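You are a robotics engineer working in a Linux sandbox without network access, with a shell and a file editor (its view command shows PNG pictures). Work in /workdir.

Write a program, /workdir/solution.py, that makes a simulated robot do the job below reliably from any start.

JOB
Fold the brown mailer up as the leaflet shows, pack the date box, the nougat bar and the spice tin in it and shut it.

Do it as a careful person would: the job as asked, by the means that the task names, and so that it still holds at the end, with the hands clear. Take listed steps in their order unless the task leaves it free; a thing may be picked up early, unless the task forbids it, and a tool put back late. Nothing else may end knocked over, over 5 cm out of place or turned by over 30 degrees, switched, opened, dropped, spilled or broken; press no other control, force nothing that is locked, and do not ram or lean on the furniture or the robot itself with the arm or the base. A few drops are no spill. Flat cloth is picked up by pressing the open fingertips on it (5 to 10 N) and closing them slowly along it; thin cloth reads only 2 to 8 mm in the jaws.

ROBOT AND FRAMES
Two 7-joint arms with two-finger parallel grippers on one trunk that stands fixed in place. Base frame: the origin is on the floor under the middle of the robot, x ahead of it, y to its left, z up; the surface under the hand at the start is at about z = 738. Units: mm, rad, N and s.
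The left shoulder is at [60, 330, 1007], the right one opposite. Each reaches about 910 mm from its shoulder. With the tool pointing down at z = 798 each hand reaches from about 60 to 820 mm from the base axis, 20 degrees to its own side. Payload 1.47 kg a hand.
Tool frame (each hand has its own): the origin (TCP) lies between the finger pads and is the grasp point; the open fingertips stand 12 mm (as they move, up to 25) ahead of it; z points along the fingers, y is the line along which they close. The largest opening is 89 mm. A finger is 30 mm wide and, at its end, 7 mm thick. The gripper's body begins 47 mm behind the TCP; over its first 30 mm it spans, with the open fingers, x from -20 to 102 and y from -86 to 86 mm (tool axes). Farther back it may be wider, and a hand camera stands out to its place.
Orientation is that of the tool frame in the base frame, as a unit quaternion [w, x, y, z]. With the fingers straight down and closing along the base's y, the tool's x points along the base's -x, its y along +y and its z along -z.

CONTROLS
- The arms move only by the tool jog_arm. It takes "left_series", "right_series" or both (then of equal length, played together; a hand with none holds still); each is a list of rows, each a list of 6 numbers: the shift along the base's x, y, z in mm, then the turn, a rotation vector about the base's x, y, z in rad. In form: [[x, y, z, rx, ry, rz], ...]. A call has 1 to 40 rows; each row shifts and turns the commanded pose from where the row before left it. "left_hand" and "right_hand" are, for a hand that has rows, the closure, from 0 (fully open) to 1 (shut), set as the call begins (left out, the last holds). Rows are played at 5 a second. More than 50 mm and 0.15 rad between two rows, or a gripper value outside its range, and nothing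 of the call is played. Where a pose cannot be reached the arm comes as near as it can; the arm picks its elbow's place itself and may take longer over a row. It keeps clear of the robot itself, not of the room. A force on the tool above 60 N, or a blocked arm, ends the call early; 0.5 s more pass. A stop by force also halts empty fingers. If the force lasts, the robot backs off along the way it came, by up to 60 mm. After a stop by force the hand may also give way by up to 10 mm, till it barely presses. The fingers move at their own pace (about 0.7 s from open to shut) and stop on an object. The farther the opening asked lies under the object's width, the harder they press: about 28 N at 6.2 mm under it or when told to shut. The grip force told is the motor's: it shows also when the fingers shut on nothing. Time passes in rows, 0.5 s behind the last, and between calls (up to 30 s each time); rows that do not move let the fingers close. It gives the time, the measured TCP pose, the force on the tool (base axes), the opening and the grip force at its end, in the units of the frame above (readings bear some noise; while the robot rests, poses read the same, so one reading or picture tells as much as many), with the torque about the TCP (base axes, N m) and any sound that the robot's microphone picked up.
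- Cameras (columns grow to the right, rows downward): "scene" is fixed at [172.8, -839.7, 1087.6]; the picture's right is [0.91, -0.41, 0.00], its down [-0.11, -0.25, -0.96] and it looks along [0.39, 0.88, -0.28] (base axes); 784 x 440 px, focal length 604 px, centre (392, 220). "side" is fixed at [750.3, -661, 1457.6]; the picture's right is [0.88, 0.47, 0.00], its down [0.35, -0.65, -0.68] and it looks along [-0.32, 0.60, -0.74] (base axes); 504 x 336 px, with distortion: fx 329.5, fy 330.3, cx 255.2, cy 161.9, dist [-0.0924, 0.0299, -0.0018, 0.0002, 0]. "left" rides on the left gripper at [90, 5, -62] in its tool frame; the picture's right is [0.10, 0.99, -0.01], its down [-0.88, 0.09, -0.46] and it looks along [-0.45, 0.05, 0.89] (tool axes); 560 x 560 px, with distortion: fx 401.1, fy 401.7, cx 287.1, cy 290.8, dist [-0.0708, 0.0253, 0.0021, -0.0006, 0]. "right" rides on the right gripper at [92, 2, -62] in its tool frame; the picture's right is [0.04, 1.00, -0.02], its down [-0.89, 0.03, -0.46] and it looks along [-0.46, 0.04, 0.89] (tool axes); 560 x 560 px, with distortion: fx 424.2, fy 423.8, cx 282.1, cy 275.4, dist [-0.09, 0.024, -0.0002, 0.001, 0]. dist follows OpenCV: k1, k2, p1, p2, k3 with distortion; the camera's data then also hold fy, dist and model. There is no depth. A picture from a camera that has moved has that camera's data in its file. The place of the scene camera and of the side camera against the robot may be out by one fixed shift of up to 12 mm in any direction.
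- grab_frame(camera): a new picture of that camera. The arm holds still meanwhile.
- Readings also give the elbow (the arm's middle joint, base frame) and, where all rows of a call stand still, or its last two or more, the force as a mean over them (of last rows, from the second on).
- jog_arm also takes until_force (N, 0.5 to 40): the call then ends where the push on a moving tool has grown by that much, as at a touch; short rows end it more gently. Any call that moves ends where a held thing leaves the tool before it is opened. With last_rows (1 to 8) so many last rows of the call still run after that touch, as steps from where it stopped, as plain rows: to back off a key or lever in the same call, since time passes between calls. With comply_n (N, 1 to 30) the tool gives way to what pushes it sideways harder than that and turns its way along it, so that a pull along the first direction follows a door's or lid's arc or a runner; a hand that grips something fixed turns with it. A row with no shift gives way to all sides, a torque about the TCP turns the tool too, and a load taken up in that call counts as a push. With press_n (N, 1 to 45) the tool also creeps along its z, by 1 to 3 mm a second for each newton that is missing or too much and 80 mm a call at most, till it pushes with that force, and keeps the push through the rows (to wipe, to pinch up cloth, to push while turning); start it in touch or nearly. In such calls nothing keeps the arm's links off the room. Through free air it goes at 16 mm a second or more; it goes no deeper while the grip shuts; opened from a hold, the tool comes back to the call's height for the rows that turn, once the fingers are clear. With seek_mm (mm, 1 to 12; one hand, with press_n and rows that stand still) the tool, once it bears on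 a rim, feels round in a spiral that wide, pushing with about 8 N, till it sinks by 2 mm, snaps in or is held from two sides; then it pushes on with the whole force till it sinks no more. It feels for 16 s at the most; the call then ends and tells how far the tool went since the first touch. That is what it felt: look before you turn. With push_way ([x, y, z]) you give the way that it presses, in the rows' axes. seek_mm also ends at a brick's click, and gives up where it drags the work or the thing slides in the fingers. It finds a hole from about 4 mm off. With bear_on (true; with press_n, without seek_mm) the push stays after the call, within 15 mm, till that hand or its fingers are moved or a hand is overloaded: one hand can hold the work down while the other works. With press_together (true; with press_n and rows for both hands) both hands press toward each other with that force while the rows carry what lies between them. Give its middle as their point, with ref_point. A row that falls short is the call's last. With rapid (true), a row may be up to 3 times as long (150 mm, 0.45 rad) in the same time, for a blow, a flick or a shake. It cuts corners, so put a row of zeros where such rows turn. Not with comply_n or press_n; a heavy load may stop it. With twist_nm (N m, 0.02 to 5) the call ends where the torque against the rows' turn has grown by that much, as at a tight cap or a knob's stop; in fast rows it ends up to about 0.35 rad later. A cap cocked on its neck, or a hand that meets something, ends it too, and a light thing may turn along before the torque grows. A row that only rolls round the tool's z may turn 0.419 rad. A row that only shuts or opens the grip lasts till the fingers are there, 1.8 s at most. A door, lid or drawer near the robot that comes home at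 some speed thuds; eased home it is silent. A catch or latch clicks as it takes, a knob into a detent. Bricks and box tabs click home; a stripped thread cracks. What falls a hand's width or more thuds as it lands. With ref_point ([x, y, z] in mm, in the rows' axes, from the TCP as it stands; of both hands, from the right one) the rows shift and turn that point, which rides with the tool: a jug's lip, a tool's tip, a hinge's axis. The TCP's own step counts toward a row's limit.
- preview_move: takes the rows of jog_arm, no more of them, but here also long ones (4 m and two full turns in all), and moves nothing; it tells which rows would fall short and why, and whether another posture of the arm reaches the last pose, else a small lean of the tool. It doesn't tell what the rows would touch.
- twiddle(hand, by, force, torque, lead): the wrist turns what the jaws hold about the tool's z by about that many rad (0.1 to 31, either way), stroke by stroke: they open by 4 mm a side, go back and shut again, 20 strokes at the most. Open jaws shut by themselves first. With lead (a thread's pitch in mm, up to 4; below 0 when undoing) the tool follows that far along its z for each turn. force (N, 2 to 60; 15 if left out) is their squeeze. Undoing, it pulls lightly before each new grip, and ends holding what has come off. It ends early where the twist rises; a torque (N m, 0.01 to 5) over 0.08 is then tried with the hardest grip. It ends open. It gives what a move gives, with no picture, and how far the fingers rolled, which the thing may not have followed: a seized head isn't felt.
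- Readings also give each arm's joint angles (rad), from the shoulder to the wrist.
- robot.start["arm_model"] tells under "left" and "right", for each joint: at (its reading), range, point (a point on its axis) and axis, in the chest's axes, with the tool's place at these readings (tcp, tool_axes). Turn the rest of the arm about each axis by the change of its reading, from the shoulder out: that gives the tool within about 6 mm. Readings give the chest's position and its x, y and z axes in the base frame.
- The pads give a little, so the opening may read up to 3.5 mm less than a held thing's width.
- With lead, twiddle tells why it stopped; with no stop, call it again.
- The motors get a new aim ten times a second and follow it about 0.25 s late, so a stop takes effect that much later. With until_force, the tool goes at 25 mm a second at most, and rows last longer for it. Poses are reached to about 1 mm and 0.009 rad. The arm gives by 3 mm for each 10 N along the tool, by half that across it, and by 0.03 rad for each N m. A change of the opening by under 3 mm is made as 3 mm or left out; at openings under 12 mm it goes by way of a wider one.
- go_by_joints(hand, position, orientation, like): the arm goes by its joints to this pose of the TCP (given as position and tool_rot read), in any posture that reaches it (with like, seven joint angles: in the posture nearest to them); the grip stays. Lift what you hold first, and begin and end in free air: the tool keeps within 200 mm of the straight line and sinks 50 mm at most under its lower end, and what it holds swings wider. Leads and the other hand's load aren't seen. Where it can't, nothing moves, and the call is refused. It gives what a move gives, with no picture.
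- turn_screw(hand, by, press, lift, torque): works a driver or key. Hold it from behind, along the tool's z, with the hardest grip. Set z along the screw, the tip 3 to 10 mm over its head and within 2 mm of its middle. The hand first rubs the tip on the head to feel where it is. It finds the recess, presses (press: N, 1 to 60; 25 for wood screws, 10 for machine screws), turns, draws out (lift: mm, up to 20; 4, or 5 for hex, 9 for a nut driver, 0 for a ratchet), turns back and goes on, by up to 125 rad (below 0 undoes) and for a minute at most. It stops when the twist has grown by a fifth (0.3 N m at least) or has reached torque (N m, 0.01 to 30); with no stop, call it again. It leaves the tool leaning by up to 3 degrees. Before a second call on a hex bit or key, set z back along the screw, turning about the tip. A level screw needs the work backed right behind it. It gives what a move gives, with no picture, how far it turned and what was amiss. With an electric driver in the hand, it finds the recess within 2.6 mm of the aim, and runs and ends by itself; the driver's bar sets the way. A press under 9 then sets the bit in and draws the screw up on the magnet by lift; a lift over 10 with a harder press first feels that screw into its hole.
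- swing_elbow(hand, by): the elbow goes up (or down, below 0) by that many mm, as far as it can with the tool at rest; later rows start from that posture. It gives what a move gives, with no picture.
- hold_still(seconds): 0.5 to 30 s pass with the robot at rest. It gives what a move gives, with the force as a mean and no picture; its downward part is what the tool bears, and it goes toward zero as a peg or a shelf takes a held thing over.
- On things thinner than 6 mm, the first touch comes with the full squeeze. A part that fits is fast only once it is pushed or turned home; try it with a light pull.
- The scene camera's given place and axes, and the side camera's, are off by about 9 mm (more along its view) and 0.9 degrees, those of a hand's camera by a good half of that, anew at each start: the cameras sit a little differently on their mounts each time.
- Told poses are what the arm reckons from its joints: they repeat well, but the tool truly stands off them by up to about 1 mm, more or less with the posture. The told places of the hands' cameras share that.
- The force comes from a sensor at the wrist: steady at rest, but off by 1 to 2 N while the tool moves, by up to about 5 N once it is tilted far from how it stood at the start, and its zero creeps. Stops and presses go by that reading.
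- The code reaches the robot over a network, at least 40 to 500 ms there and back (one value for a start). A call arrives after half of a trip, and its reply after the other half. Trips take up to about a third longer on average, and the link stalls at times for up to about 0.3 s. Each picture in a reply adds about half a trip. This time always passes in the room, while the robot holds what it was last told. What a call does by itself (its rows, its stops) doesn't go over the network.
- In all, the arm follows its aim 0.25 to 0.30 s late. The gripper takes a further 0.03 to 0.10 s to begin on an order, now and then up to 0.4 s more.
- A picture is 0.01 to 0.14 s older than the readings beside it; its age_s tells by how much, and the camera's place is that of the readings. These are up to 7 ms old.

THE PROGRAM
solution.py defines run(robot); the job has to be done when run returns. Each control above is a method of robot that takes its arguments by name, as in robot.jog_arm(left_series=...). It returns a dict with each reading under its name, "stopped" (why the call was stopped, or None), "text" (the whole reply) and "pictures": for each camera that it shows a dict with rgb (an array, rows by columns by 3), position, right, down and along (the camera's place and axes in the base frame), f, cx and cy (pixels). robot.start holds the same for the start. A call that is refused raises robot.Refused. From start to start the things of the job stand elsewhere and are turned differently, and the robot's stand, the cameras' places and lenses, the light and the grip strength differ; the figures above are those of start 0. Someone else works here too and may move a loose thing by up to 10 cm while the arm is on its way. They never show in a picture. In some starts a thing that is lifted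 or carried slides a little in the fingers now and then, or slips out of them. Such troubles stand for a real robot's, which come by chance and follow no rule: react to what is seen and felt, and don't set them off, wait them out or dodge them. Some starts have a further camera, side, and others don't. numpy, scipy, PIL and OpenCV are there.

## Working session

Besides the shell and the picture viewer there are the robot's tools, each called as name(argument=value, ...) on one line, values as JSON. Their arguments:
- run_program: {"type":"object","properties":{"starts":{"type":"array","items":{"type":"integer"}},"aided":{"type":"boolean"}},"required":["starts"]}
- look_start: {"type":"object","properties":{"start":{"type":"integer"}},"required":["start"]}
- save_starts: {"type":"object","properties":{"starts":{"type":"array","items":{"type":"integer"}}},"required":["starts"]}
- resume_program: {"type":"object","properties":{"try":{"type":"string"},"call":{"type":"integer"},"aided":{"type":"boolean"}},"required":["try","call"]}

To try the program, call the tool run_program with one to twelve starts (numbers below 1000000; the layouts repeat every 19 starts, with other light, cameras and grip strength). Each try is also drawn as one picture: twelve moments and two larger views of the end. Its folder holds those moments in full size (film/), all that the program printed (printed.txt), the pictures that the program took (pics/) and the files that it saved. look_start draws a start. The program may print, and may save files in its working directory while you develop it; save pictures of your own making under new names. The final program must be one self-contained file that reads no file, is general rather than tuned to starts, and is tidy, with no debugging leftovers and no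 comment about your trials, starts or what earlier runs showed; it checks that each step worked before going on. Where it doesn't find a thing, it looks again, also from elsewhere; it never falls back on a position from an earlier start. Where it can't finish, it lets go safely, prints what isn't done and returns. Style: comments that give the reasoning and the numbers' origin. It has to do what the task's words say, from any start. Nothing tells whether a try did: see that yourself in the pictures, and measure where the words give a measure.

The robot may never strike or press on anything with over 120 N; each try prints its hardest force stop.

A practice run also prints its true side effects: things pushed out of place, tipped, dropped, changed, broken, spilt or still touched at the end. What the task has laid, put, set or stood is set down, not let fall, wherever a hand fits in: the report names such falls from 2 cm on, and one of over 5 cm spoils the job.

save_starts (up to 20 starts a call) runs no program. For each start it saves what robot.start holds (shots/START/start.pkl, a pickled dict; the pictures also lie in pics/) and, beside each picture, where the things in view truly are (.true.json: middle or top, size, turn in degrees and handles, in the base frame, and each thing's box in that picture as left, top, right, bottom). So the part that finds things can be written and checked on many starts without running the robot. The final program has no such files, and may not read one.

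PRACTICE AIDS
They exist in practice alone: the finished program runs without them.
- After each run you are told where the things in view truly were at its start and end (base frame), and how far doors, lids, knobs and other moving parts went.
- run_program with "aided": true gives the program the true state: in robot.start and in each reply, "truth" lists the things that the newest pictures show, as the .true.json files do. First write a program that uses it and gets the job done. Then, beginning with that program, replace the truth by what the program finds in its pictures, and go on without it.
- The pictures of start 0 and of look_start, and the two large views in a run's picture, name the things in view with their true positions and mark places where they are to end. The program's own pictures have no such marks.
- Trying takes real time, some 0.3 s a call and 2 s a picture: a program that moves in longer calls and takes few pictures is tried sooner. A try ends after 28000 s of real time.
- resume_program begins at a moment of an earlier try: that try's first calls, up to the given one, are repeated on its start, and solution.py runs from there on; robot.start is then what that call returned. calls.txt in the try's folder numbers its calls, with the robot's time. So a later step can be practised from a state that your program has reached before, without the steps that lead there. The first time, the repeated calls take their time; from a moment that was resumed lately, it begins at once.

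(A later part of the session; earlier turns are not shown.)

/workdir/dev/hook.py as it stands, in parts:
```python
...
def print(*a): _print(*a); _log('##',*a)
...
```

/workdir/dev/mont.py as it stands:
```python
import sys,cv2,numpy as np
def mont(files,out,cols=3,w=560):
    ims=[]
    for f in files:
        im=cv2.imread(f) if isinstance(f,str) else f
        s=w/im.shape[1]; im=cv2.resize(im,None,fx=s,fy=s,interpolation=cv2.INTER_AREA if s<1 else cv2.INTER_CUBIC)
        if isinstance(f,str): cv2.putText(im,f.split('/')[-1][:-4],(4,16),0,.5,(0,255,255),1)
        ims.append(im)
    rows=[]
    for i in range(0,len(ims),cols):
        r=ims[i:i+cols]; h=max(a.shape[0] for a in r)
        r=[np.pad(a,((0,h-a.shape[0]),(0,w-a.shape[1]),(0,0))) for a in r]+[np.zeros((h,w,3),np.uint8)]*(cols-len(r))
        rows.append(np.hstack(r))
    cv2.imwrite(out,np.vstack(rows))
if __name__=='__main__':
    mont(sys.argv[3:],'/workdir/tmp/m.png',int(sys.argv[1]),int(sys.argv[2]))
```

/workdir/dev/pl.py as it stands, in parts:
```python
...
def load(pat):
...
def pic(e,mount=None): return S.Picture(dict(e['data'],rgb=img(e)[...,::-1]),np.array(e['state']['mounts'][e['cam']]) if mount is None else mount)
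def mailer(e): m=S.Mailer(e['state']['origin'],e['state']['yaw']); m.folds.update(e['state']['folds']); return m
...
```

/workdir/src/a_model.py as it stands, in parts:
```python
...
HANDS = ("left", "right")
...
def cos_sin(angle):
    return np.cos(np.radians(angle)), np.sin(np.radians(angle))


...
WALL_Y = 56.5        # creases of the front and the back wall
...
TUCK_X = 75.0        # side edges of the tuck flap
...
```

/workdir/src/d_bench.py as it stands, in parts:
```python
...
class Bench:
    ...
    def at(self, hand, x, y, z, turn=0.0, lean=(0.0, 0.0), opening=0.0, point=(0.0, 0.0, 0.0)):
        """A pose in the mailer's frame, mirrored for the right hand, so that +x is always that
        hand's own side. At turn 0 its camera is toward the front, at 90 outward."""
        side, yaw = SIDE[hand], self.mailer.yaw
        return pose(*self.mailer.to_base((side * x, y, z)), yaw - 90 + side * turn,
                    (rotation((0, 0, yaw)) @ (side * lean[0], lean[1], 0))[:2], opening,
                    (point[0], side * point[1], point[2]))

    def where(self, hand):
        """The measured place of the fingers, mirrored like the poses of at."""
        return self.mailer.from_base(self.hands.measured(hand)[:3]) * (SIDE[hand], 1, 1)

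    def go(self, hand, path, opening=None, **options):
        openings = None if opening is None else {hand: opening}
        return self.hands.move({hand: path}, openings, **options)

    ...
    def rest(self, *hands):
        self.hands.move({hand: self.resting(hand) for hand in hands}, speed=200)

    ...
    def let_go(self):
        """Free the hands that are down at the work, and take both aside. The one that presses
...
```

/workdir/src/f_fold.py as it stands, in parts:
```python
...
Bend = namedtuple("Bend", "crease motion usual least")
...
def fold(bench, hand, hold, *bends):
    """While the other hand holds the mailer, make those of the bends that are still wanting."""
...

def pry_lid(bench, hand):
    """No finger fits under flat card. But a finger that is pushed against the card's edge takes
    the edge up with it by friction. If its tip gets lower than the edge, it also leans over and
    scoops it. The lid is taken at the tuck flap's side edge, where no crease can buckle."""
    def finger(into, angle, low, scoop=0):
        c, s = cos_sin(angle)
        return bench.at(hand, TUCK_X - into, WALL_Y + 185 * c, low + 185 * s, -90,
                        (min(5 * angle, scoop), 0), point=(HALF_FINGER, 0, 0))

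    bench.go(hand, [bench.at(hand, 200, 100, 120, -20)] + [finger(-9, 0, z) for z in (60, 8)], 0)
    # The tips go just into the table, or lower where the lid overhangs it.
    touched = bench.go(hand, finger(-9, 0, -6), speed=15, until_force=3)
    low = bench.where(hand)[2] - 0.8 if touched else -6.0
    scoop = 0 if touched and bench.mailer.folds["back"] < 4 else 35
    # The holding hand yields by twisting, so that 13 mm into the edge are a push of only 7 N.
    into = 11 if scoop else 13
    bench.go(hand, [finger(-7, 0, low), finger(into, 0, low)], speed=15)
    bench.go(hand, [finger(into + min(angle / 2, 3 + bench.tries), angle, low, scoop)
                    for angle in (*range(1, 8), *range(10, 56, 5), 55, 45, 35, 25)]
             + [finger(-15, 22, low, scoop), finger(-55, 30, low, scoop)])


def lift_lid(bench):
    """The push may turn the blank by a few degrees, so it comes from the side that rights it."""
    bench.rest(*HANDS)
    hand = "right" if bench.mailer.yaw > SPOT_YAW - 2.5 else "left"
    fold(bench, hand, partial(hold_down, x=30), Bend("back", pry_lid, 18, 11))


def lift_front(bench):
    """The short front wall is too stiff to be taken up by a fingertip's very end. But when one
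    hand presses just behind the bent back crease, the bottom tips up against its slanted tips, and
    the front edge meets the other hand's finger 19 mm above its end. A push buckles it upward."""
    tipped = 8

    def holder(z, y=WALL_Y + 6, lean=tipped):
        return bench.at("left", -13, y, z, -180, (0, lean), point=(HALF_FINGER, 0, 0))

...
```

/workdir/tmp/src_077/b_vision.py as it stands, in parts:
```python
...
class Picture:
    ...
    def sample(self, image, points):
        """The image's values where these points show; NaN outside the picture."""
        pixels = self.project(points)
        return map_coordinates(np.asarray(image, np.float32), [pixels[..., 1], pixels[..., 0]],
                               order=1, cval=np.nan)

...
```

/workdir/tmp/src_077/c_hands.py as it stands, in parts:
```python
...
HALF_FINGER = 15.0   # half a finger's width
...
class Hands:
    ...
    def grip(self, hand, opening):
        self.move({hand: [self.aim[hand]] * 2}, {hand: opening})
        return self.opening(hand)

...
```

```bash
cd /workdir && cat > tmp/edge.py <<'E'
import sys; sys.path.insert(0,'dev')
import pl,glob,re,numpy as np
S=pl.S; seen={}
for d in sorted(glob.glob('runs/*_start*'),reverse=True):
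    n=int(re.search(r'start(\d+)',d).group(1))
    if n%19 in seen: continue
    try: L=[e for e in pl.load(d.split('/')[-1]) if 'survey' in e['who']][:4]
    except Exception as ex: continue
    if len(L)<4: continue
    A=pl.load(d.split('/')[-1]); z=A[-1]['state']['origin'][2] if A[-1].get('state') else 740
    P=[pl.pic(e) for e in L]; out=[]
    for y in (-250,-150,-80,0,80,150,250):
        xs=np.arange(150,450.); pts=np.c_[xs,np.full(len(xs),y),np.full(len(xs),z)]
        b=np.any([p.sample(p.blue,pts)>0.5 for p in P],0); k=np.convolve(b,np.ones(8),'valid')>=8
        out.append(int(xs[k.argmax()]) if k.any() else -1)
    seen[n%19]=(n,out)
for k in sorted(seen): print(k,seen[k])
E
python tmp/edge.py
```

```text
0 (57, [314, -1, -1, 320, 321, 322, 325])
1 (58, [429, 409, 397, 381, 365, -1, -1])
2 (59, [318, -1, -1, 432, 338, 342, 352])
3 (41, [311, 323, 150, 150, 150, 150, 150])
4 (4, [301, 150, 150, 358, 374, 150, 413])
5 (62, [257, 276, 287, 301, 312, 324, 343])
6 (44, [-1, -1, -1, 375, 380, 386, 395])
7 (64, [315, 324, 331, 341, -1, -1, 360])
8 (46, [295, 281, 270, 257, 244, 233, 216])
9 (66, [292, 291, 288, 286, 282, 281, 279])
10 (67, [228, 240, 239, -1, 249, 253, 258])
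11 (49, [240, 250, 263, 277, 286, 296, 310])
12 (50, [350, 332, 321, 311, 297, -1, 270])
13 (13, [-1, -1, 425, 403, 383, 362, 338])
14 (71, [259, 312, -1, 267, 270, 269, 272])
15 (15, [394, 377, 361, 345, 326, 311, 291])
16 (54, [332, 315, 299, 284, 270, 257, 234])
17 (74, [404, -1, -1, -1, 403, 401, 404])
18 (75, [364, 358, 353, 347, 340, 335, 331])
```

```bash
cd /workdir && python - <<'E'
s=open('src/f_fold.py').read()
a=s.index('def pry_lid('); b=s.index('def lift_front(')
new='''def pry_lid(bench, hand):
    """No finger fits under flat card. But a finger that is pushed against the card's edge takes
    the edge up with it by friction. If its tip gets lower than the edge, it also leans over and
    scoops it. The lid is taken at the tuck flap's side edge, where no crease can buckle."""
    def finger(into, angle, low, scoop=0):
        c, s = cos_sin(angle)
        # The edge moves outward as the blank twists, and any rub along it costs grip.
        radius = 186 + max(into, 0) / 3 + 3 * s
        return bench.at(hand, TUCK_X - into, WALL_Y + radius * c, low + radius * s, -90,
                        (min(5 * angle, scoop), 0), point=(HALF_FINGER, 0, 0))

    bench.go(hand, [bench.at(hand, 200, 100, 120, -20)] + [finger(-9, 0, z) for z in (60, 8)], 0)
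    # The tips go just into the table, or lower where the lid overhangs it.
    touched = bench.go(hand, finger(-9, 0, -6), speed=15, until_force=3)
    low = bench.where(hand)[2] - 0.8 if touched else -6.0
    scoop = 0 if touched and bench.mailer.folds["back"] < 3 else 35
    # The holding hand yields by twisting, so that 13 mm into the edge are a push of only 6 N.
    bench.go(hand, [finger(into, 0, low) for into in (-7, 0, 13)], speed=15)
    bench.go(hand, [finger(13, angle, low, scoop)
                    for angle in (1, 2, 4, 7, 11, *range(16, 57, 8), 56, 45, 35, 25)]
             + [finger(-15, 22, low, scoop), finger(-55, 30, low, scoop)])


def lift_lid(bench):
    """If the edge slips off the finger, the other hand has a go. That also turns the blank back
    by the two degrees that each push turns it."""
    hold, bend = partial(hold_down, x=30), Bend("back", pry_lid, 18, 11)
    bench.rest(*HANDS)
    try:
        fold(bench, "right", hold, bend)
    except Setback:
        bench.let_go()
        fold(bench, "left", hold, bend)


'''
open('src/f_fold.py','w').write(s[:a]+new+s[b:])
E
dev/mk; rm -rf tmp/src_088; cp -r src tmp/src_088; python -c "
for l in (1,2,7,18,14,3,8,10,11,15): print(l,[n for n in range(100,119) if n%19==l],end=' ')"
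```

```text
1 [115] 2 [116] 7 [102] 18 [113] 14 [109] 3 [117] 8 [103] 10 [105] 11 [106] 15 [110] 
```

run_program(starts=[115,116,102,113,109,117,103,105,106,110])

```text
start 115: the program ran to its end; ended at 1796 s after 758 calls; force stops 0; side effects: none; picture: runs/088_start115/film.png
truly, at the start (base frame, mm): brown mailer middle [469.0, 206.0, 747.0], turned -30.0 degrees; date box middle [834.0, -16.0, 754.0], turned -46.0 degrees; brown mailer inside top [471.0, 209.0, 748.0], turned -30.0 degrees; nougat bar middle [423.0, 543.0, 754.0], turned 79.0 degrees; spice tin middle [584.0, -13.0, 754.0], turned -34.0 degrees; brown mailer right front ear middle [525.0, 77.0, 747.0], turned to -0.0 degrees (shut 90.0, open 0.0); brown mailer front wall middle [427.0, 131.0, 747.0], turned to 0.0 degrees (shut 90.0, open 0.0); brown mailer right outer wall middle [573.0, 146.0, 747.0], turned to -0.0 degrees (shut 90.0, open 0.0); brown mailer right wall top middle [602.0, 130.0, 747.0], turned to 0.0 degrees (shut 90.0, open 0.0); brown mailer left wall top middle [337.0, 281.0, 747.0], turned to -0.0 degrees (shut 90.0, open 0.0); brown mailer left outer wall middle [365.0, 265.0, 747.0], turned to -0.0 degrees (shut 90.0, open 0.0); brown mailer left inner wall middle [309.0, 296.0, 747.0], turned to -0.0 degrees (shut 90.0, open 0.0); brown mailer right inner wall middle [629.0, 115.0, 747.0], turned to 0.0 degrees (shut 90.0, open 0.0); brown mailer left back ear middle [413.0, 334.0, 747.0], turned to 0.0 degrees (shut 90.0, open 0.0); brown mailer left front ear middle [330.0, 188.0, 747.0], turned to -0.0 degrees (shut 90.0, open 0.0); brown mailer back wall middle [511.0, 280.0, 747.0], turned to -0.0 degrees (shut 90.0, open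 0.0)
truly, at the end (base frame, mm): brown mailer middle [506.0, 36.0, 747.0], turned 90.0 degrees; date box middle [480.0, 35.0, 757.0], turned -90.0 degrees; brown mailer inside top [502.0, 36.0, 748.0], turned 90.0 degrees; nougat bar middle [524.0, 39.0, 757.0], turned 90.0 degrees; spice tin middle [494.0, 37.0, 775.0], turned -13.0 degrees; brown mailer right wall top middle [506.0, 124.0, 805.0], turned to 89.8 degrees (shut 90.0, open 0.0); brown mailer left wall top middle [506.0, -52.0, 805.0], turned to 88.8 degrees (shut 90.0, open 0.0); brown mailer right front ear middle [538.0, 123.0, 775.0], turned to 89.5 degrees (shut 90.0, open 0.0); brown mailer left front ear middle [537.0, -52.0, 775.0], turned to 89.5 degrees (shut 90.0, open 0.0); brown mailer right outer wall middle [506.0, 127.0, 776.0], turned to 89.5 degrees (shut 90.0, open 0.0); brown mailer left outer wall middle [505.0, -55.0, 776.0], turned to 89.5 degrees (shut 90.0, open 0.0); brown mailer right lid wing middle [506.0, 115.0, 781.0], turned to 90.1 degrees (shut 90.0, open 0.0); brown mailer right inner wall middle [506.0, 120.0, 776.0], turned to 89.5 degrees (shut 90.0, open 0.0); brown mailer left inner wall middle [506.0, -48.0, 776.0], turned to 90.5 degrees (shut 90.0, open 0.0); brown mailer left lid wing middle [505.0, -43.0, 781.0], turned to 91.6 degrees (shut 90.0, open 0.0); brown mailer right back ear middle [475.0, 124.0, 774.0], turned to 89.5 degrees (shut 90.0, open 0.0)
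truly, parts that move: brown mailer right front ear turns from 90 (shut) to 0 (open) degrees: -0 at the start, -0.6 to 151.4 on the way, 89.5 at the end; brown mailer front wall turns from 90 (shut) to 0 (open) degrees: 0 at the start, 0 to 123.8 on the way, 89.3 at the end; brown mailer right outer wall turns from 90 (shut) to 0 (open) degrees: -0 at the start, -0.8 to 90.4 on the way, 89.5 at the end; brown mailer right wall top turns from 90 (shut) to 0 (open) degrees: 0 at the start, -0.3 to 98.4 on the way, 89.8 at the end; brown mailer left wall top turns from 90 (shut) to 0 (open) degrees: -0 at the start, -0.3 to 98.9 on the way, 88.8 at the end; brown mailer left outer wall turns from 90 (shut) to 0 (open) degrees: -0 at the start, -0.7 to 90.1 on the way, 89.5 at the end; brown mailer left inner wall turns from 90 (shut) to 0 (open) degrees: -0 at the start, -0 to 110 on the way, 90.5 at the end; brown mailer right inner wall turns from 90 (shut) to 0 (open) degrees: 0 at the start, 0 to 110.2 on the way, 89.5 at the end
The mailer is folded, packed and shut.

start 116: the program ran to its end; ended at 1369 s after 610 calls; force stops 0; side effects: none; picture: runs/088_start116/film.png
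truly, at the start (base frame, mm): brown mailer middle [453.0, -156.0, 736.0], turned -68.0 degrees; date box middle [678.0, -286.0, 744.0], turned -138.0 degrees; brown mailer inside top [457.0, -155.0, 738.0], turned -68.0 degrees; nougat bar middle [700.0, 283.0, 743.0], turned 36.0 degrees; spice tin middle [420.0, -398.0, 744.0], turned 11.0 degrees; brown mailer left inner wall middle [383.0, 14.0, 736.0], turned to 0.0 degrees (shut 90.0, open 0.0); brown mailer left back ear middle [488.0, -20.0, 736.0], turned to 0.0 degrees (shut 90.0, open 0.0); brown mailer left wall top middle [395.0, -15.0, 736.0], turned to 0.0 degrees (shut 90.0, open 0.0); brown mailer left outer wall middle [407.0, -45.0, 736.0], turned to -0.0 degrees (shut 90.0, open 0.0); brown mailer left lid wing middle [572.0, 2.0, 736.0], turned to 0.0 degrees (shut 90.0, open 0.0); brown mailer right inner wall middle [523.0, -327.0, 736.0], turned to 0.0 degrees (shut 90.0, open 0.0); brown mailer right wall top middle [511.0, -297.0, 736.0], turned to 0.0 degrees (shut 90.0, open 0.0); brown mailer right front ear middle [418.0, -292.0, 736.0], turned to -0.0 degrees (shut 90.0, open 0.0); brown mailer left front ear middle [332.0, -84.0, 736.0], turned to -0.0 degrees (shut 90.0, open 0.0); brown mailer right outer wall middle [499.0, -267.0, 736.0], turned to -0.0 degrees (shut 90.0, open 0.0); brown mailer back wall middle [532.0, -124.0, 736.0], turned to -0.0 degrees (shut 90.0, open 0.0)
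truly, at the end (base frame, mm): brown mailer middle [502.0, 12.0, 736.0], turned 90.0 degrees; date box middle [476.0, 15.0, 747.0], turned -90.0 degrees; brown mailer inside top [498.0, 12.0, 738.0], turned 90.0 degrees; nougat bar middle [524.0, 14.0, 746.0], turned 90.0 degrees; spice tin middle [493.0, 12.0, 765.0], turned 27.0 degrees; brown mailer left wall top middle [502.0, -76.0, 794.0], turned to 89.2 degrees (shut 90.0, open 0.0); brown mailer right wall top middle [503.0, 100.0, 794.0], turned to 90.0 degrees (shut 90.0, open 0.0); brown mailer left front ear middle [534.0, -76.0, 764.0], turned to 89.5 degrees (shut 90.0, open 0.0); brown mailer right front ear middle [534.0, 100.0, 764.0], turned to 89.5 degrees (shut 90.0, open 0.0); brown mailer left outer wall middle [502.0, -79.0, 765.0], turned to 89.5 degrees (shut 90.0, open 0.0); brown mailer right outer wall middle [503.0, 103.0, 765.0], turned to 89.5 degrees (shut 90.0, open 0.0); brown mailer left lid wing middle [502.0, -68.0, 771.0], turned to 89.1 degrees (shut 90.0, open 0.0); brown mailer left inner wall middle [502.0, -72.0, 766.0], turned to 90.1 degrees (shut 90.0, open 0.0); brown mailer right lid wing middle [502.0, 92.0, 771.0], turned to 89.6 degrees (shut 90.0, open 0.0); brown mailer right inner wall middle [503.0, 96.0, 766.0], turned to 89.3 degrees (shut 90.0, open 0.0); brown mailer left back ear middle [471.0, -75.0, 763.0], turned to 89.5 degrees (shut 90.0, open 0.0)
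truly, parts that move: brown mailer left inner wall turns from 90 (shut) to 0 (open) degrees: 0 at the start, 0 to 105.9 on the way, 90.1 at the end; brown mailer left back ear turns from 90 (shut) to 0 (open) degrees: 0 at the start, 0 to 151.6 on the way, 89.5 at the end; brown mailer left wall top turns from 90 (shut) to 0 (open) degrees: 0 at the start, -0.3 to 98.7 on the way, 89.2 at the end; brown mailer left outer wall turns from 90 (shut) to 0 (open) degrees: -0 at the start, -0 to 90.3 on the way, 89.5 at the end; brown mailer left lid wing turns from 90 (shut) to 0 (open) degrees: 0 at the start, -0.1 to 150.2 on the way, 89.1 at the end; brown mailer right inner wall turns from 90 (shut) to 0 (open) degrees: 0 at the start, 0 to 108.9 on the way, 89.3 at the end; brown mailer right wall top turns from 90 (shut) to 0 (open) degrees: 0 at the start, -0.3 to 97.9 on the way, 90 at the end; brown mailer right front ear turns from 90 (shut) to 0 (open) degrees: -0 at the start, -0.5 to 153.2 on the way, 89.5 at the end
The mailer is folded, packed and shut.

start 102: the program ran to its end; ended at 1418 s after 689 calls; force stops 0; side effects: none; picture: runs/088_start102/film.png
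truly, at the start (base frame, mm): brown mailer middle [487.0, 98.0, 736.0], turned -167.0 degrees; date box middle [582.0, -391.0, 744.0], turned 117.0 degrees; brown mailer inside top [488.0, 94.0, 738.0], turned -167.0 degrees; nougat bar middle [539.0, 413.0, 743.0], turned -158.0 degrees; spice tin middle [472.0, -254.0, 744.0], turned 109.0 degrees; brown mailer tuck flap middle [544.0, -145.0, 736.0], turned to -0.0 degrees (shut 90.0, open 0.0); brown mailer right lid wing middle [427.0, -91.0, 736.0], turned to 0.0 degrees (shut 90.0, open 0.0); brown mailer lid middle [525.0, -67.0, 736.0], turned to -0.0 degrees (shut 90.0, open 0.0); brown mailer right back ear middle [397.0, -9.0, 736.0], turned to 0.0 degrees (shut 90.0, open 0.0); brown mailer front wall middle [467.0, 181.0, 736.0], turned to 0.0 degrees (shut 90.0, open 0.0); brown mailer right front ear middle [358.0, 155.0, 736.0], turned to -0.0 degrees (shut 90.0, open 0.0); brown mailer back wall middle [506.0, 15.0, 736.0], turned to -0.0 degrees (shut 90.0, open 0.0); brown mailer left lid wing middle [624.0, -45.0, 736.0], turned to 0.0 degrees (shut 90.0, open 0.0); brown mailer right outer wall middle [370.0, 71.0, 736.0], turned to -0.0 degrees (shut 90.0, open 0.0); brown mailer right wall top middle [338.0, 64.0, 736.0], turned to -0.0 degrees (shut 90.0, open 0.0); brown mailer left front ear middle [577.0, 206.0, 736.0], turned to -0.0 degrees (shut 90.0, open 0.0)
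truly, at the end (base frame, mm): brown mailer middle [511.0, 19.0, 736.0], turned 89.0 degrees; date box middle [479.0, 18.0, 747.0], turned 89.0 degrees; brown mailer inside top [507.0, 19.0, 738.0], turned 89.0 degrees; nougat bar middle [532.0, 20.0, 746.0], turned -92.0 degrees; spice tin middle [501.0, 19.0, 765.0], turned -163.0 degrees; brown mailer right wall top middle [513.0, 107.0, 794.0], turned to 90.6 degrees (shut 90.0, open 0.0); brown mailer left wall top middle [509.0, -69.0, 794.0], turned to 91.8 degrees (shut 90.0, open 0.0); brown mailer right outer wall middle [513.0, 110.0, 766.0], turned to 89.5 degrees (shut 90.0, open 0.0); brown mailer right front ear middle [545.0, 106.0, 764.0], turned to 89.5 degrees (shut 90.0, open 0.0); brown mailer left front ear middle [540.0, -69.0, 764.0], turned to 89.5 degrees (shut 90.0, open 0.0); brown mailer left outer wall middle [508.0, -72.0, 766.0], turned to 89.5 degrees (shut 90.0, open 0.0); brown mailer right inner wall middle [513.0, 103.0, 766.0], turned to 88.7 degrees (shut 90.0, open 0.0); brown mailer right lid wing middle [512.0, 98.0, 771.0], turned to 91.4 degrees (shut 90.0, open 0.0); brown mailer left lid wing middle [508.0, -60.0, 771.0], turned to 90.1 degrees (shut 90.0, open 0.0); brown mailer left inner wall middle [509.0, -65.0, 766.0], turned to 87.5 degrees (shut 90.0, open 0.0); brown mailer right back ear middle [482.0, 107.0, 764.0], turned to 89.5 degrees (shut 90.0, open 0.0)
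truly, parts that move: brown mailer tuck flap turns from 90 (shut) to 0 (open) degrees: -0 at the start, -0.6 to 114.8 on the way, 88.2 at the end; brown mailer right lid wing turns from 90 (shut) to 0 (open) degrees: 0 at the start, 0 to 154.3 on the way, 91.4 at the end; brown mailer lid turns from 90 (shut) to 0 (open) degrees: -0 at the start, -72.9 to 91.3 on the way, 91.3 at the end; brown mailer right back ear turns from 90 (shut) to 0 (open) degrees: 0 at the start, 0 to 148.7 on the way, 89.5 at the end; brown mailer front wall turns from 90 (shut) to 0 (open) degrees: 0 at the start, 0 to 128.3 on the way, 89.3 at the end; brown mailer right front ear turns from 90 (shut) to 0 (open) degrees: -0 at the start, -1 to 150.9 on the way, 89.5 at the end; brown mailer back wall turns from 90 (shut) to 0 (open) degrees: -0 at the start, -0.1 to 130.9 on the way, 91 at the end; brown mailer left lid wing turns from 90 (shut) to 0 (open) degrees: 0 at the start, -0.1 to 151.9 on the way, 90.1 at the end
The mailer is folded, packed and shut.

start 113: the program ran to its end; ended at 594 s after 285 calls; force stops 0; side effects: none; picture: runs/088_start113/film.png
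truly, at the start (base frame, mm): brown mailer middle [476.0, -28.0, 750.0], turned -84.0 degrees; date box middle [698.0, 354.0, 758.0], turned -34.0 degrees; brown mailer inside top [480.0, -28.0, 752.0], turned -84.0 degrees; nougat bar middle [491.0, -304.0, 757.0], turned -77.0 degrees; spice tin middle [816.0, -224.0, 757.0], turned -133.0 degrees; brown mailer left inner wall middle [456.0, 155.0, 750.0], turned to 0.0 degrees (shut 90.0, open 0.0); brown mailer left wall top middle [460.0, 123.0, 750.0], turned to 0.0 degrees (shut 90.0, open 0.0); brown mailer left outer wall middle [463.0, 91.0, 750.0], turned to -0.0 degrees (shut 90.0, open 0.0); brown mailer left front ear middle [380.0, 74.0, 750.0], turned to -0.0 degrees (shut 90.0, open 0.0); brown mailer left back ear middle [548.0, 93.0, 750.0], turned to 0.0 degrees (shut 90.0, open 0.0); brown mailer right inner wall middle [497.0, -211.0, 750.0], turned to 0.0 degrees (shut 90.0, open 0.0); brown mailer right wall top middle [493.0, -179.0, 750.0], turned to 0.0 degrees (shut 90.0, open 0.0); brown mailer front wall middle [392.0, -37.0, 750.0], turned to 0.0 degrees (shut 90.0, open 0.0); brown mailer right back ear middle [573.0, -130.0, 750.0], turned to 0.0 degrees (shut 90.0, open 0.0); brown mailer right outer wall middle [490.0, -147.0, 750.0], turned to -0.0 degrees (shut 90.0, open 0.0); brown mailer left lid wing middle [635.0, 91.0, 750.0], turned to 0.0 degrees (shut 90.0, open 0.0)
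truly, at the end (base frame, mm): brown mailer middle [506.0, 1.0, 750.0], turned 91.0 degrees; date box middle [698.0, 354.0, 758.0], turned -34.0 degrees; brown mailer inside top [502.0, 1.0, 752.0], turned 91.0 degrees; nougat bar middle [489.0, -339.0, 757.0], turned 0.0 degrees; spice tin middle [711.0, -258.0, 757.0], turned -87.0 degrees; brown mailer right inner wall middle [504.0, 186.0, 750.0], turned to -0.0 degrees (shut 90.0, open 0.0); brown mailer left inner wall middle [508.0, -183.0, 750.0], turned to -0.0 degrees (shut 90.0, open 0.0); brown mailer right wall top middle [504.0, 154.0, 750.0], turned to 0.0 degrees (shut 90.0, open 0.0); brown mailer left wall top middle [507.0, -151.0, 750.0], turned to 0.0 degrees (shut 90.0, open 0.0); brown mailer right outer wall middle [505.0, 121.0, 750.0], turned to 0.0 degrees (shut 90.0, open 0.0); brown mailer left outer wall middle [507.0, -119.0, 750.0], turned to 0.0 degrees (shut 90.0, open 0.0); brown mailer right front ear middle [589.0, 115.0, 750.0], turned to 0.0 degrees (shut 90.0, open 0.0); brown mailer left front ear middle [591.0, -110.0, 750.0], turned to 0.1 degrees (shut 90.0, open 0.0); brown mailer left back ear middle [423.0, -112.0, 750.0], turned to 0.1 degrees (shut 90.0, open 0.0); brown mailer right back ear middle [421.0, 113.0, 750.0], turned to 0.1 degrees (shut 90.0, open 0.0); brown mailer front wall middle [591.0, 2.0, 750.0], turned to 0.0 degrees (shut 90.0, open 0.0)
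truly, parts that move: brown mailer left inner wall turns from 90 (shut) to 0 (open) degrees: 0 at the start, 0 to 0 on the way, -0 at the end; brown mailer left wall top turns from 90 (shut) to 0 (open) degrees: 0 at the start, 0 to 0 on the way, 0 at the end; brown mailer left outer wall turns from 90 (shut) to 0 (open) degrees: -0 at the start, -0 to 0.1 on the way, 0 at the end; brown mailer left front ear turns from 90 (shut) to 0 (open) degrees: -0 at the start, -0 to 0.1 on the way, 0.1 at the end; brown mailer left back ear turns from 90 (shut) to 0 (open) degrees: 0 at the start, 0 to 0.1 on the way, 0.1 at the end; brown mailer right inner wall turns from 90 (shut) to 0 (open) degrees: 0 at the start, 0 to 0 on the way, -0 at the end; brown mailer right wall top turns from 90 (shut) to 0 (open) degrees: 0 at the start, 0 to 0 on the way, 0 at the end; brown mailer front wall turns from 90 (shut) to 0 (open) degrees: 0 at the start, 0 to 0 on the way, 0 at the end
Setback while trying to lift the lid's edge: the back crease isn't bent far enough
Setback while trying to lift the lid's edge: the back crease isn't bent far enough
Setback while trying to lift the lid's edge: the back crease isn't bent far enough
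Setback while trying to lift the lid's edge: the back crease isn't bent far enough
Not done: lift the lid's edge; lift the front wall's edge; fold up the front and the back wall; fold in the right ears; fold in the left ears; raise the left outer wall; fold the right side wall; fold the left side wall; fold the tuck flap and the left wing; fold the right wing and lean the lid back; pack the date box; pack the nougat bar; pack the spice tin; shut the lid

start 109: the program ran to its end; ended at 535 s after 245 calls; force stops 0; side effects: none; picture: runs/088_start109/film.png
truly, at the start (base frame, mm): brown mailer middle [456.0, -60.0, 751.0], turned 12.0 degrees; date box middle [467.0, -348.0, 758.0], turned -21.0 degrees; brown mailer inside top [455.0, -56.0, 752.0], turned 12.0 degrees; nougat bar middle [509.0, 308.0, 757.0], turned 8.0 degrees; spice tin middle [317.0, -236.0, 758.0], turned -60.0 degrees; brown mailer lid middle [421.0, 106.0, 751.0], turned to -0.0 degrees (shut 90.0, open 0.0); brown mailer tuck flap middle [404.0, 184.0, 751.0], turned to -0.0 degrees (shut 90.0, open 0.0); brown mailer right lid wing middle [519.0, 128.0, 751.0], turned to 0.0 degrees (shut 90.0, open 0.0); brown mailer back wall middle [438.0, 24.0, 751.0], turned to -0.0 degrees (shut 90.0, open 0.0); brown mailer left lid wing middle [322.0, 85.0, 751.0], turned to 0.0 degrees (shut 90.0, open 0.0); brown mailer right back ear middle [548.0, 46.0, 751.0], turned to 0.0 degrees (shut 90.0, open 0.0); brown mailer left back ear middle [329.0, -1.0, 751.0], turned to 0.0 degrees (shut 90.0, open 0.0); brown mailer right outer wall middle [574.0, -35.0, 751.0], turned to -0.0 degrees (shut 90.0, open 0.0); brown mailer right wall top middle [605.0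, -28.0, 751.0], turned to 0.0 degrees (shut 90.0, open 0.0); brown mailer left outer wall middle [339.0, -85.0, 751.0], turned to -0.0 degrees (shut 90.0, open 0.0); brown mailer right inner wall middle [636.0, -21.0, 751.0], turned to 0.0 degrees (shut 90.0, open 0.0)
truly, at the end (base frame, mm): brown mailer middle [508.0, 2.0, 751.0], turned 87.0 degrees; date box middle [467.0, -348.0, 758.0], turned -21.0 degrees; brown mailer inside top [504.0, 2.0, 752.0], turned 87.0 degrees; nougat bar middle [509.0, 308.0, 757.0], turned 8.0 degrees; spice tin middle [350.0, -422.0, 758.0], turned -104.0 degrees; brown mailer right inner wall middle [517.0, 186.0, 751.0], turned to -0.0 degrees (shut 90.0, open 0.0); brown mailer left inner wall middle [498.0, -182.0, 751.0], turned to -0.0 degrees (shut 90.0, open 0.0); brown mailer right wall top middle [515.0, 154.0, 751.0], turned to 0.0 degrees (shut 90.0, open 0.0); brown mailer left wall top middle [500.0, -150.0, 751.0], turned to 0.1 degrees (shut 90.0, open 0.0); brown mailer right outer wall middle [514.0, 122.0, 751.0], turned to 0.0 degrees (shut 90.0, open 0.0); brown mailer left front ear middle [586.0, -114.0, 751.0], turned to 0.0 degrees (shut 90.0, open 0.0); brown mailer left outer wall middle [502.0, -118.0, 751.0], turned to 0.0 degrees (shut 90.0, open 0.0); brown mailer right front ear middle [597.0, 110.0, 751.0], turned to 0.0 degrees (shut 90.0, open 0.0); brown mailer right back ear middle [429.0, 119.0, 751.0], turned to 0.0 degrees (shut 90.0, open 0.0); brown mailer left back ear middle [418.0, -106.0, 751.0], turned to 0.0 degrees (shut 90.0, open 0.0); brown mailer front wall middle [593.0, -2.0, 751.0], turned to 0.0 degrees (shut 90.0, open 0.0)
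truly, parts that move: brown mailer lid turns from 90 (shut) to 0 (open) degrees: -0 at the start, -1 to -0 on the way, -0.6 at the end; brown mailer tuck flap turns from 90 (shut) to 0 (open) degrees: -0 at the start, -0.1 to 0.2 on the way, 0.1 at the end; brown mailer right lid wing turns from 90 (shut) to 0 (open) degrees: 0 at the start, 0 to 0.5 on the way, 0.4 at the end; brown mailer back wall turns from 90 (shut) to 0 (open) degrees: -0 at the start, -0 to 0.7 on the way, 0.4 at the end; brown mailer left lid wing turns from 90 (shut) to 0 (open) degrees: 0 at the start, 0 to 0.5 on the way, 0.4 at the end; brown mailer right back ear turns from 90 (shut) to 0 (open) degrees: 0 at the start, 0 to 0.9 on the way, 0 at the end; brown mailer left back ear turns from 90 (shut) to 0 (open) degrees: 0 at the start, 0 to 0 on the way, 0 at the end; brown mailer right outer wall turns from 90 (shut) to 0 (open) degrees: -0 at the start, -0 to -0 on the way, 0 at the end
Setback while trying to lift the lid's edge: the back crease isn't bent far enough
Setback while trying to lift the lid's edge: the back crease isn't bent far enough
Setback while trying to lift the lid's edge: the back crease isn't bent far enough
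Setback while trying to lift the lid's edge: the back crease isn't bent far enough
Not done: lift the lid's edge; lift the front wall's edge; fold up the front and the back wall; fold in the right ears; fold in the left ears; raise the left outer wall; fold the right side wall; fold the left side wall; fold the tuck flap and the left wing; fold the right wing and lean the lid back; pack the date box; pack the nougat bar; pack the spice tin; shut the lid

start 117: the program ran to its end; ended at 1400 s after 635 calls; force stops 0; side effects: none; picture: runs/088_start117/film.png
truly, at the start (base frame, mm): brown mailer middle [509.0, -17.0, 738.0], turned 79.0 degrees; date box middle [660.0, -304.0, 746.0], turned -171.0 degrees; brown mailer inside top [505.0, -17.0, 740.0], turned 79.0 degrees; nougat bar middle [598.0, 266.0, 745.0], turned 155.0 degrees; spice tin middle [515.0, -311.0, 746.0], turned -100.0 degrees; brown mailer right back ear middle [449.0, 109.0, 738.0], turned to 0.0 degrees (shut 90.0, open 0.0); brown mailer right outer wall middle [533.0, 100.0, 738.0], turned to -0.0 degrees (shut 90.0, open 0.0); brown mailer right lid wing middle [362.0, 115.0, 738.0], turned to 0.0 degrees (shut 90.0, open 0.0); brown mailer right wall top middle [539.0, 132.0, 738.0], turned to 0.0 degrees (shut 90.0, open 0.0); brown mailer back wall middle [425.0, 0.0, 738.0], turned to -0.0 degrees (shut 90.0, open 0.0); brown mailer right inner wall middle [545.0, 163.0, 738.0], turned to 0.0 degrees (shut 90.0, open 0.0); brown mailer lid middle [343.0, 16.0, 738.0], turned to -0.0 degrees (shut 90.0, open 0.0); brown mailer right front ear middle [614.0, 76.0, 738.0], turned to -0.0 degrees (shut 90.0, open 0.0); brown mailer left inner wall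 middle [473.0, -198.0, 738.0], turned to 0.0 degrees (shut 90.0, open 0.0); brown mailer left wall top middle [479.0, -167.0, 738.0], turned to 0.0 degrees (shut 90.0, open 0.0); brown mailer left back ear middle [404.0, -111.0, 738.0], turned to 0.0 degrees (shut 90.0, open 0.0)
truly, at the end (base frame, mm): brown mailer middle [505.0, 16.0, 738.0], turned 88.0 degrees; date box middle [477.0, 20.0, 749.0], turned -92.0 degrees; brown mailer inside top [501.0, 16.0, 740.0], turned 88.0 degrees; nougat bar middle [526.0, 14.0, 748.0], turned 87.0 degrees; spice tin middle [493.0, 16.0, 767.0], turned -39.0 degrees; brown mailer right wall top middle [508.0, 104.0, 796.0], turned to 91.4 degrees (shut 90.0, open 0.0); brown mailer left wall top middle [501.0, -72.0, 797.0], turned to 90.4 degrees (shut 90.0, open 0.0); brown mailer left front ear middle [533.0, -73.0, 767.0], turned to 89.5 degrees (shut 90.0, open 0.0); brown mailer right front ear middle [540.0, 102.0, 767.0], turned to 89.5 degrees (shut 90.0, open 0.0); brown mailer right outer wall middle [508.0, 107.0, 768.0], turned to 89.5 degrees (shut 90.0, open 0.0); brown mailer left outer wall middle [501.0, -75.0, 768.0], turned to 89.5 degrees (shut 90.0, open 0.0); brown mailer right lid wing middle [507.0, 95.0, 773.0], turned to 90.2 degrees (shut 90.0, open 0.0); brown mailer right inner wall middle [508.0, 100.0, 768.0], turned to 87.9 degrees (shut 90.0, open 0.0); brown mailer left lid wing middle [501.0, -63.0, 773.0], turned to 90.3 degrees (shut 90.0, open 0.0); brown mailer left inner wall middle [501.0, -68.0, 768.0], turned to 88.8 degrees (shut 90.0, open 0.0); brown mailer right back ear middle [477.0, 105.0, 766.0], turned to 89.5 degrees (shut 90.0, open 0.0)
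truly, parts that move: brown mailer right back ear turns from 90 (shut) to 0 (open) degrees: 0 at the start, 0 to 151.4 on the way, 89.5 at the end; brown mailer right outer wall turns from 90 (shut) to 0 (open) degrees: -0 at the start, -0.6 to 90.4 on the way, 89.5 at the end; brown mailer right lid wing turns from 90 (shut) to 0 (open) degrees: 0 at the start, 0 to 152 on the way, 90.2 at the end; brown mailer right wall top turns from 90 (shut) to 0 (open) degrees: 0 at the start, -0.3 to 98.8 on the way, 91.4 at the end; brown mailer back wall turns from 90 (shut) to 0 (open) degrees: -0 at the start, -0 to 130.2 on the way, 91.1 at the end; brown mailer right inner wall turns from 90 (shut) to 0 (open) degrees: 0 at the start, 0 to 97.7 on the way, 87.9 at the end; brown mailer lid turns from 90 (shut) to 0 (open) degrees: -0 at the start, -73.5 to 91.2 on the way, 91.2 at the end; brown mailer right front ear turns from 90 (shut) to 0 (open) degrees: -0 at the start, -1.2 to 150.3 on the way, 89.5 at the end
The mailer is folded, packed and shut.

start 103: the program ran to its end; ended at 514 s after 210 calls; force stops 0; side effects: none; picture: runs/088_start103/film.png
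truly, at the start (base frame, mm): brown mailer middle [482.0, -111.0, 735.0], turned -39.0 degrees; date box middle [416.0, 316.0, 743.0], turned 2.0 degrees; brown mailer inside top [485.0, -108.0, 737.0], turned -39.0 degrees; nougat bar middle [715.0, -334.0, 742.0], turned -105.0 degrees; spice tin middle [360.0, -269.0, 743.0], turned -64.0 degrees; brown mailer front wall middle [429.0, -177.0, 735.0], turned to 0.0 degrees (shut 90.0, open 0.0); brown mailer left lid wing middle [512.0, 85.0, 735.0], turned to 0.0 degrees (shut 90.0, open 0.0); brown mailer left back ear middle [448.0, 25.0, 735.0], turned to 0.0 degrees (shut 90.0, open 0.0); brown mailer right front ear middle [516.0, -247.0, 735.0], turned to -0.0 degrees (shut 90.0, open 0.0); brown mailer left front ear middle [342.0, -106.0, 735.0], turned to -0.0 degrees (shut 90.0, open 0.0); brown mailer left inner wall middle [339.0, 5.0, 735.0], turned to 0.0 degrees (shut 90.0, open 0.0); brown mailer left wall top middle [364.0, -15.0, 735.0], turned to 0.0 degrees (shut 90.0, open 0.0); brown mailer left outer wall middle [389.0, -35.0, 735.0], turned to -0.0 degrees (shut 90.0, open 0.0); brown mailer lid middle [589.0, 20.0, 735.0], turned to -0.0 degrees (shut 90.0, open 0.0); brown mailer right outer wall middle [575.0, -187.0, 735.0], turned to -0.0 degrees (shut 90.0, open 0.0); brown mailer back wall middle [536.0, -45.0, 735.0], turned to -0.0 degrees (shut 90.0, open 0.0)
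truly, at the end (base frame, mm): brown mailer middle [518.0, 2.0, 735.0], turned 89.0 degrees; date box middle [416.0, 316.0, 743.0], turned 2.0 degrees; brown mailer inside top [514.0, 2.0, 737.0], turned 89.0 degrees; nougat bar middle [715.0, -334.0, 742.0], turned -105.0 degrees; spice tin middle [360.0, -269.0, 743.0], turned -64.0 degrees; brown mailer right inner wall middle [520.0, 186.0, 735.0], turned to -0.0 degrees (shut 90.0, open 0.0); brown mailer left inner wall middle [515.0, -182.0, 735.0], turned to -0.0 degrees (shut 90.0, open 0.0); brown mailer right wall top middle [520.0, 155.0, 735.0], turned to -0.0 degrees (shut 90.0, open 0.0); brown mailer left wall top middle [515.0, -150.0, 735.0], turned to -0.0 degrees (shut 90.0, open 0.0); brown mailer right outer wall middle [519.0, 122.0, 735.0], turned to 0.0 degrees (shut 90.0, open 0.0); brown mailer left outer wall middle [516.0, -118.0, 735.0], turned to 0.0 degrees (shut 90.0, open 0.0); brown mailer left front ear middle [600.0, -111.0, 735.0], turned to 0.1 degrees (shut 90.0, open 0.0); brown mailer right front ear middle [603.0, 113.0, 735.0], turned to 0.0 degrees (shut 90.0, open 0.0); brown mailer right back ear middle [435.0, 116.0, 735.0], turned to 0.0 degrees (shut 90.0, open 0.0); brown mailer left back ear middle [432.0, -109.0, 735.0], turned to 0.0 degrees (shut 90.0, open 0.0); brown mailer front wall middle [603.0, 1.0, 735.0], turned to 0.0 degrees (shut 90.0, open 0.0)
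truly, parts that move: brown mailer front wall turns from 90 (shut) to 0 (open) degrees: 0 at the start, 0 to 0 on the way, 0 at the end; brown mailer left lid wing turns from 90 (shut) to 0 (open) degrees: 0 at the start, 0 to 0.3 on the way, 0.2 at the end; brown mailer left back ear turns from 90 (shut) to 0 (open) degrees: 0 at the start, 0 to 0 on the way, 0 at the end; brown mailer right front ear turns from 90 (shut) to 0 (open) degrees: -0 at the start, -0 to -0 on the way, 0 at the end; brown mailer left front ear turns from 90 (shut) to 0 (open) degrees: -0 at the start, -0 to 0.1 on the way, 0.1 at the end; brown mailer left inner wall turns from 90 (shut) to 0 (open) degrees: 0 at the start, 0 to 0 on the way, -0 at the end; brown mailer left wall top turns from 90 (shut) to 0 (open) degrees: 0 at the start, 0 to 0 on the way, -0 at the end; brown mailer left outer wall turns from 90 (shut) to 0 (open) degrees: -0 at the start, -0 to -0 on the way, 0 at the end
Setback while trying to lift the lid's edge: the back crease isn't bent far enough
Setback while trying to lift the lid's edge: the back crease isn't bent far enough
Setback while trying to lift the lid's edge: the back crease isn't bent far enough
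Setback while trying to lift the lid's edge: the back crease isn't bent far enough
Not done: lift the lid's edge; lift the front wall's edge; fold up the front and the back wall; fold in the right ears; fold in the left ears; raise the left outer wall; fold the right side wall; fold the left side wall; fold the tuck flap and the left wing; fold the right wing and lean the lid back; pack the date box; pack the nougat bar; pack the spice tin; shut the lid

start 105: the program ran to its end; ended at 543 s after 258 calls; force stops 0; side effects: none; picture: runs/088_start105/film.png
truly, at the start (base frame, mm): brown mailer middle [449.0, -32.0, 744.0], turned 169.0 degrees; date box middle [589.0, -384.0, 751.0], turned 119.0 degrees; brown mailer inside top [448.0, -36.0, 745.0], turned 169.0 degrees; nougat bar middle [487.0, 230.0, 751.0], turned 127.0 degrees; spice tin middle [440.0, -409.0, 752.0], turned -105.0 degrees; brown mailer front wall middle [466.0, 51.0, 744.0], turned to 0.0 degrees (shut 90.0, open 0.0); brown mailer right front ear middle [356.0, 72.0, 744.0], turned to -0.0 degrees (shut 90.0, open 0.0); brown mailer left front ear middle [576.0, 28.0, 744.0], turned to -0.0 degrees (shut 90.0, open 0.0); brown mailer right outer wall middle [331.0, -9.0, 744.0], turned to -0.0 degrees (shut 90.0, open 0.0); brown mailer left outer wall middle [567.0, -56.0, 744.0], turned to -0.0 degrees (shut 90.0, open 0.0); brown mailer back wall middle [432.0, -116.0, 744.0], turned to -0.0 degrees (shut 90.0, open 0.0); brown mailer right wall top middle [300.0, -2.0, 744.0], turned to -0.0 degrees (shut 90.0, open 0.0); brown mailer left wall top middle [598.0, -63.0, 744.0], turned to 0.0 degrees (shut 90.0, open 0.0); brown mailer right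 back ear middle [322.0, -93.0, 744.0], turned to 0.0 degrees (shut 90.0, open 0.0); brown mailer right inner wall middle [269.0, 4.0, 744.0], turned to -0.0 degrees (shut 90.0, open 0.0); brown mailer tuck flap middle [400.0, -277.0, 744.0], turned to -0.0 degrees (shut 90.0, open 0.0)
truly, at the end (base frame, mm): brown mailer middle [507.0, 0.0, 744.0], turned 90.0 degrees; date box middle [589.0, -384.0, 751.0], turned 119.0 degrees; brown mailer inside top [503.0, 0.0, 745.0], turned 90.0 degrees; nougat bar middle [458.0, 332.0, 751.0], turned 45.0 degrees; spice tin middle [440.0, -409.0, 752.0], turned -105.0 degrees; brown mailer right inner wall middle [509.0, 185.0, 744.0], turned to -0.0 degrees (shut 90.0, open 0.0); brown mailer left inner wall middle [506.0, -184.0, 744.0], turned to 0.0 degrees (shut 90.0, open 0.0); brown mailer right wall top middle [508.0, 153.0, 744.0], turned to -0.0 degrees (shut 90.0, open 0.0); brown mailer left wall top middle [506.0, -152.0, 744.0], turned to 0.0 degrees (shut 90.0, open 0.0); brown mailer right outer wall middle [508.0, 120.0, 744.0], turned to 0.1 degrees (shut 90.0, open 0.0); brown mailer left outer wall middle [507.0, -120.0, 744.0], turned to 0.0 degrees (shut 90.0, open 0.0); brown mailer left front ear middle [591.0, -112.0, 744.0], turned to 0.0 degrees (shut 90.0, open 0.0); brown mailer right front ear middle [592.0, 112.0, 744.0], turned to 0.0 degrees (shut 90.0, open 0.0); brown mailer right back ear middle [424.0, 113.0, 744.0], turned to 0.0 degrees (shut 90.0, open 0.0); brown mailer left back ear middle [422.0, -111.0, 744.0], turned to 0.0 degrees (shut 90.0, open 0.0); brown mailer front wall middle [593.0, 0.0, 744.0], turned to 0.1 degrees (shut 90.0, open 0.0)
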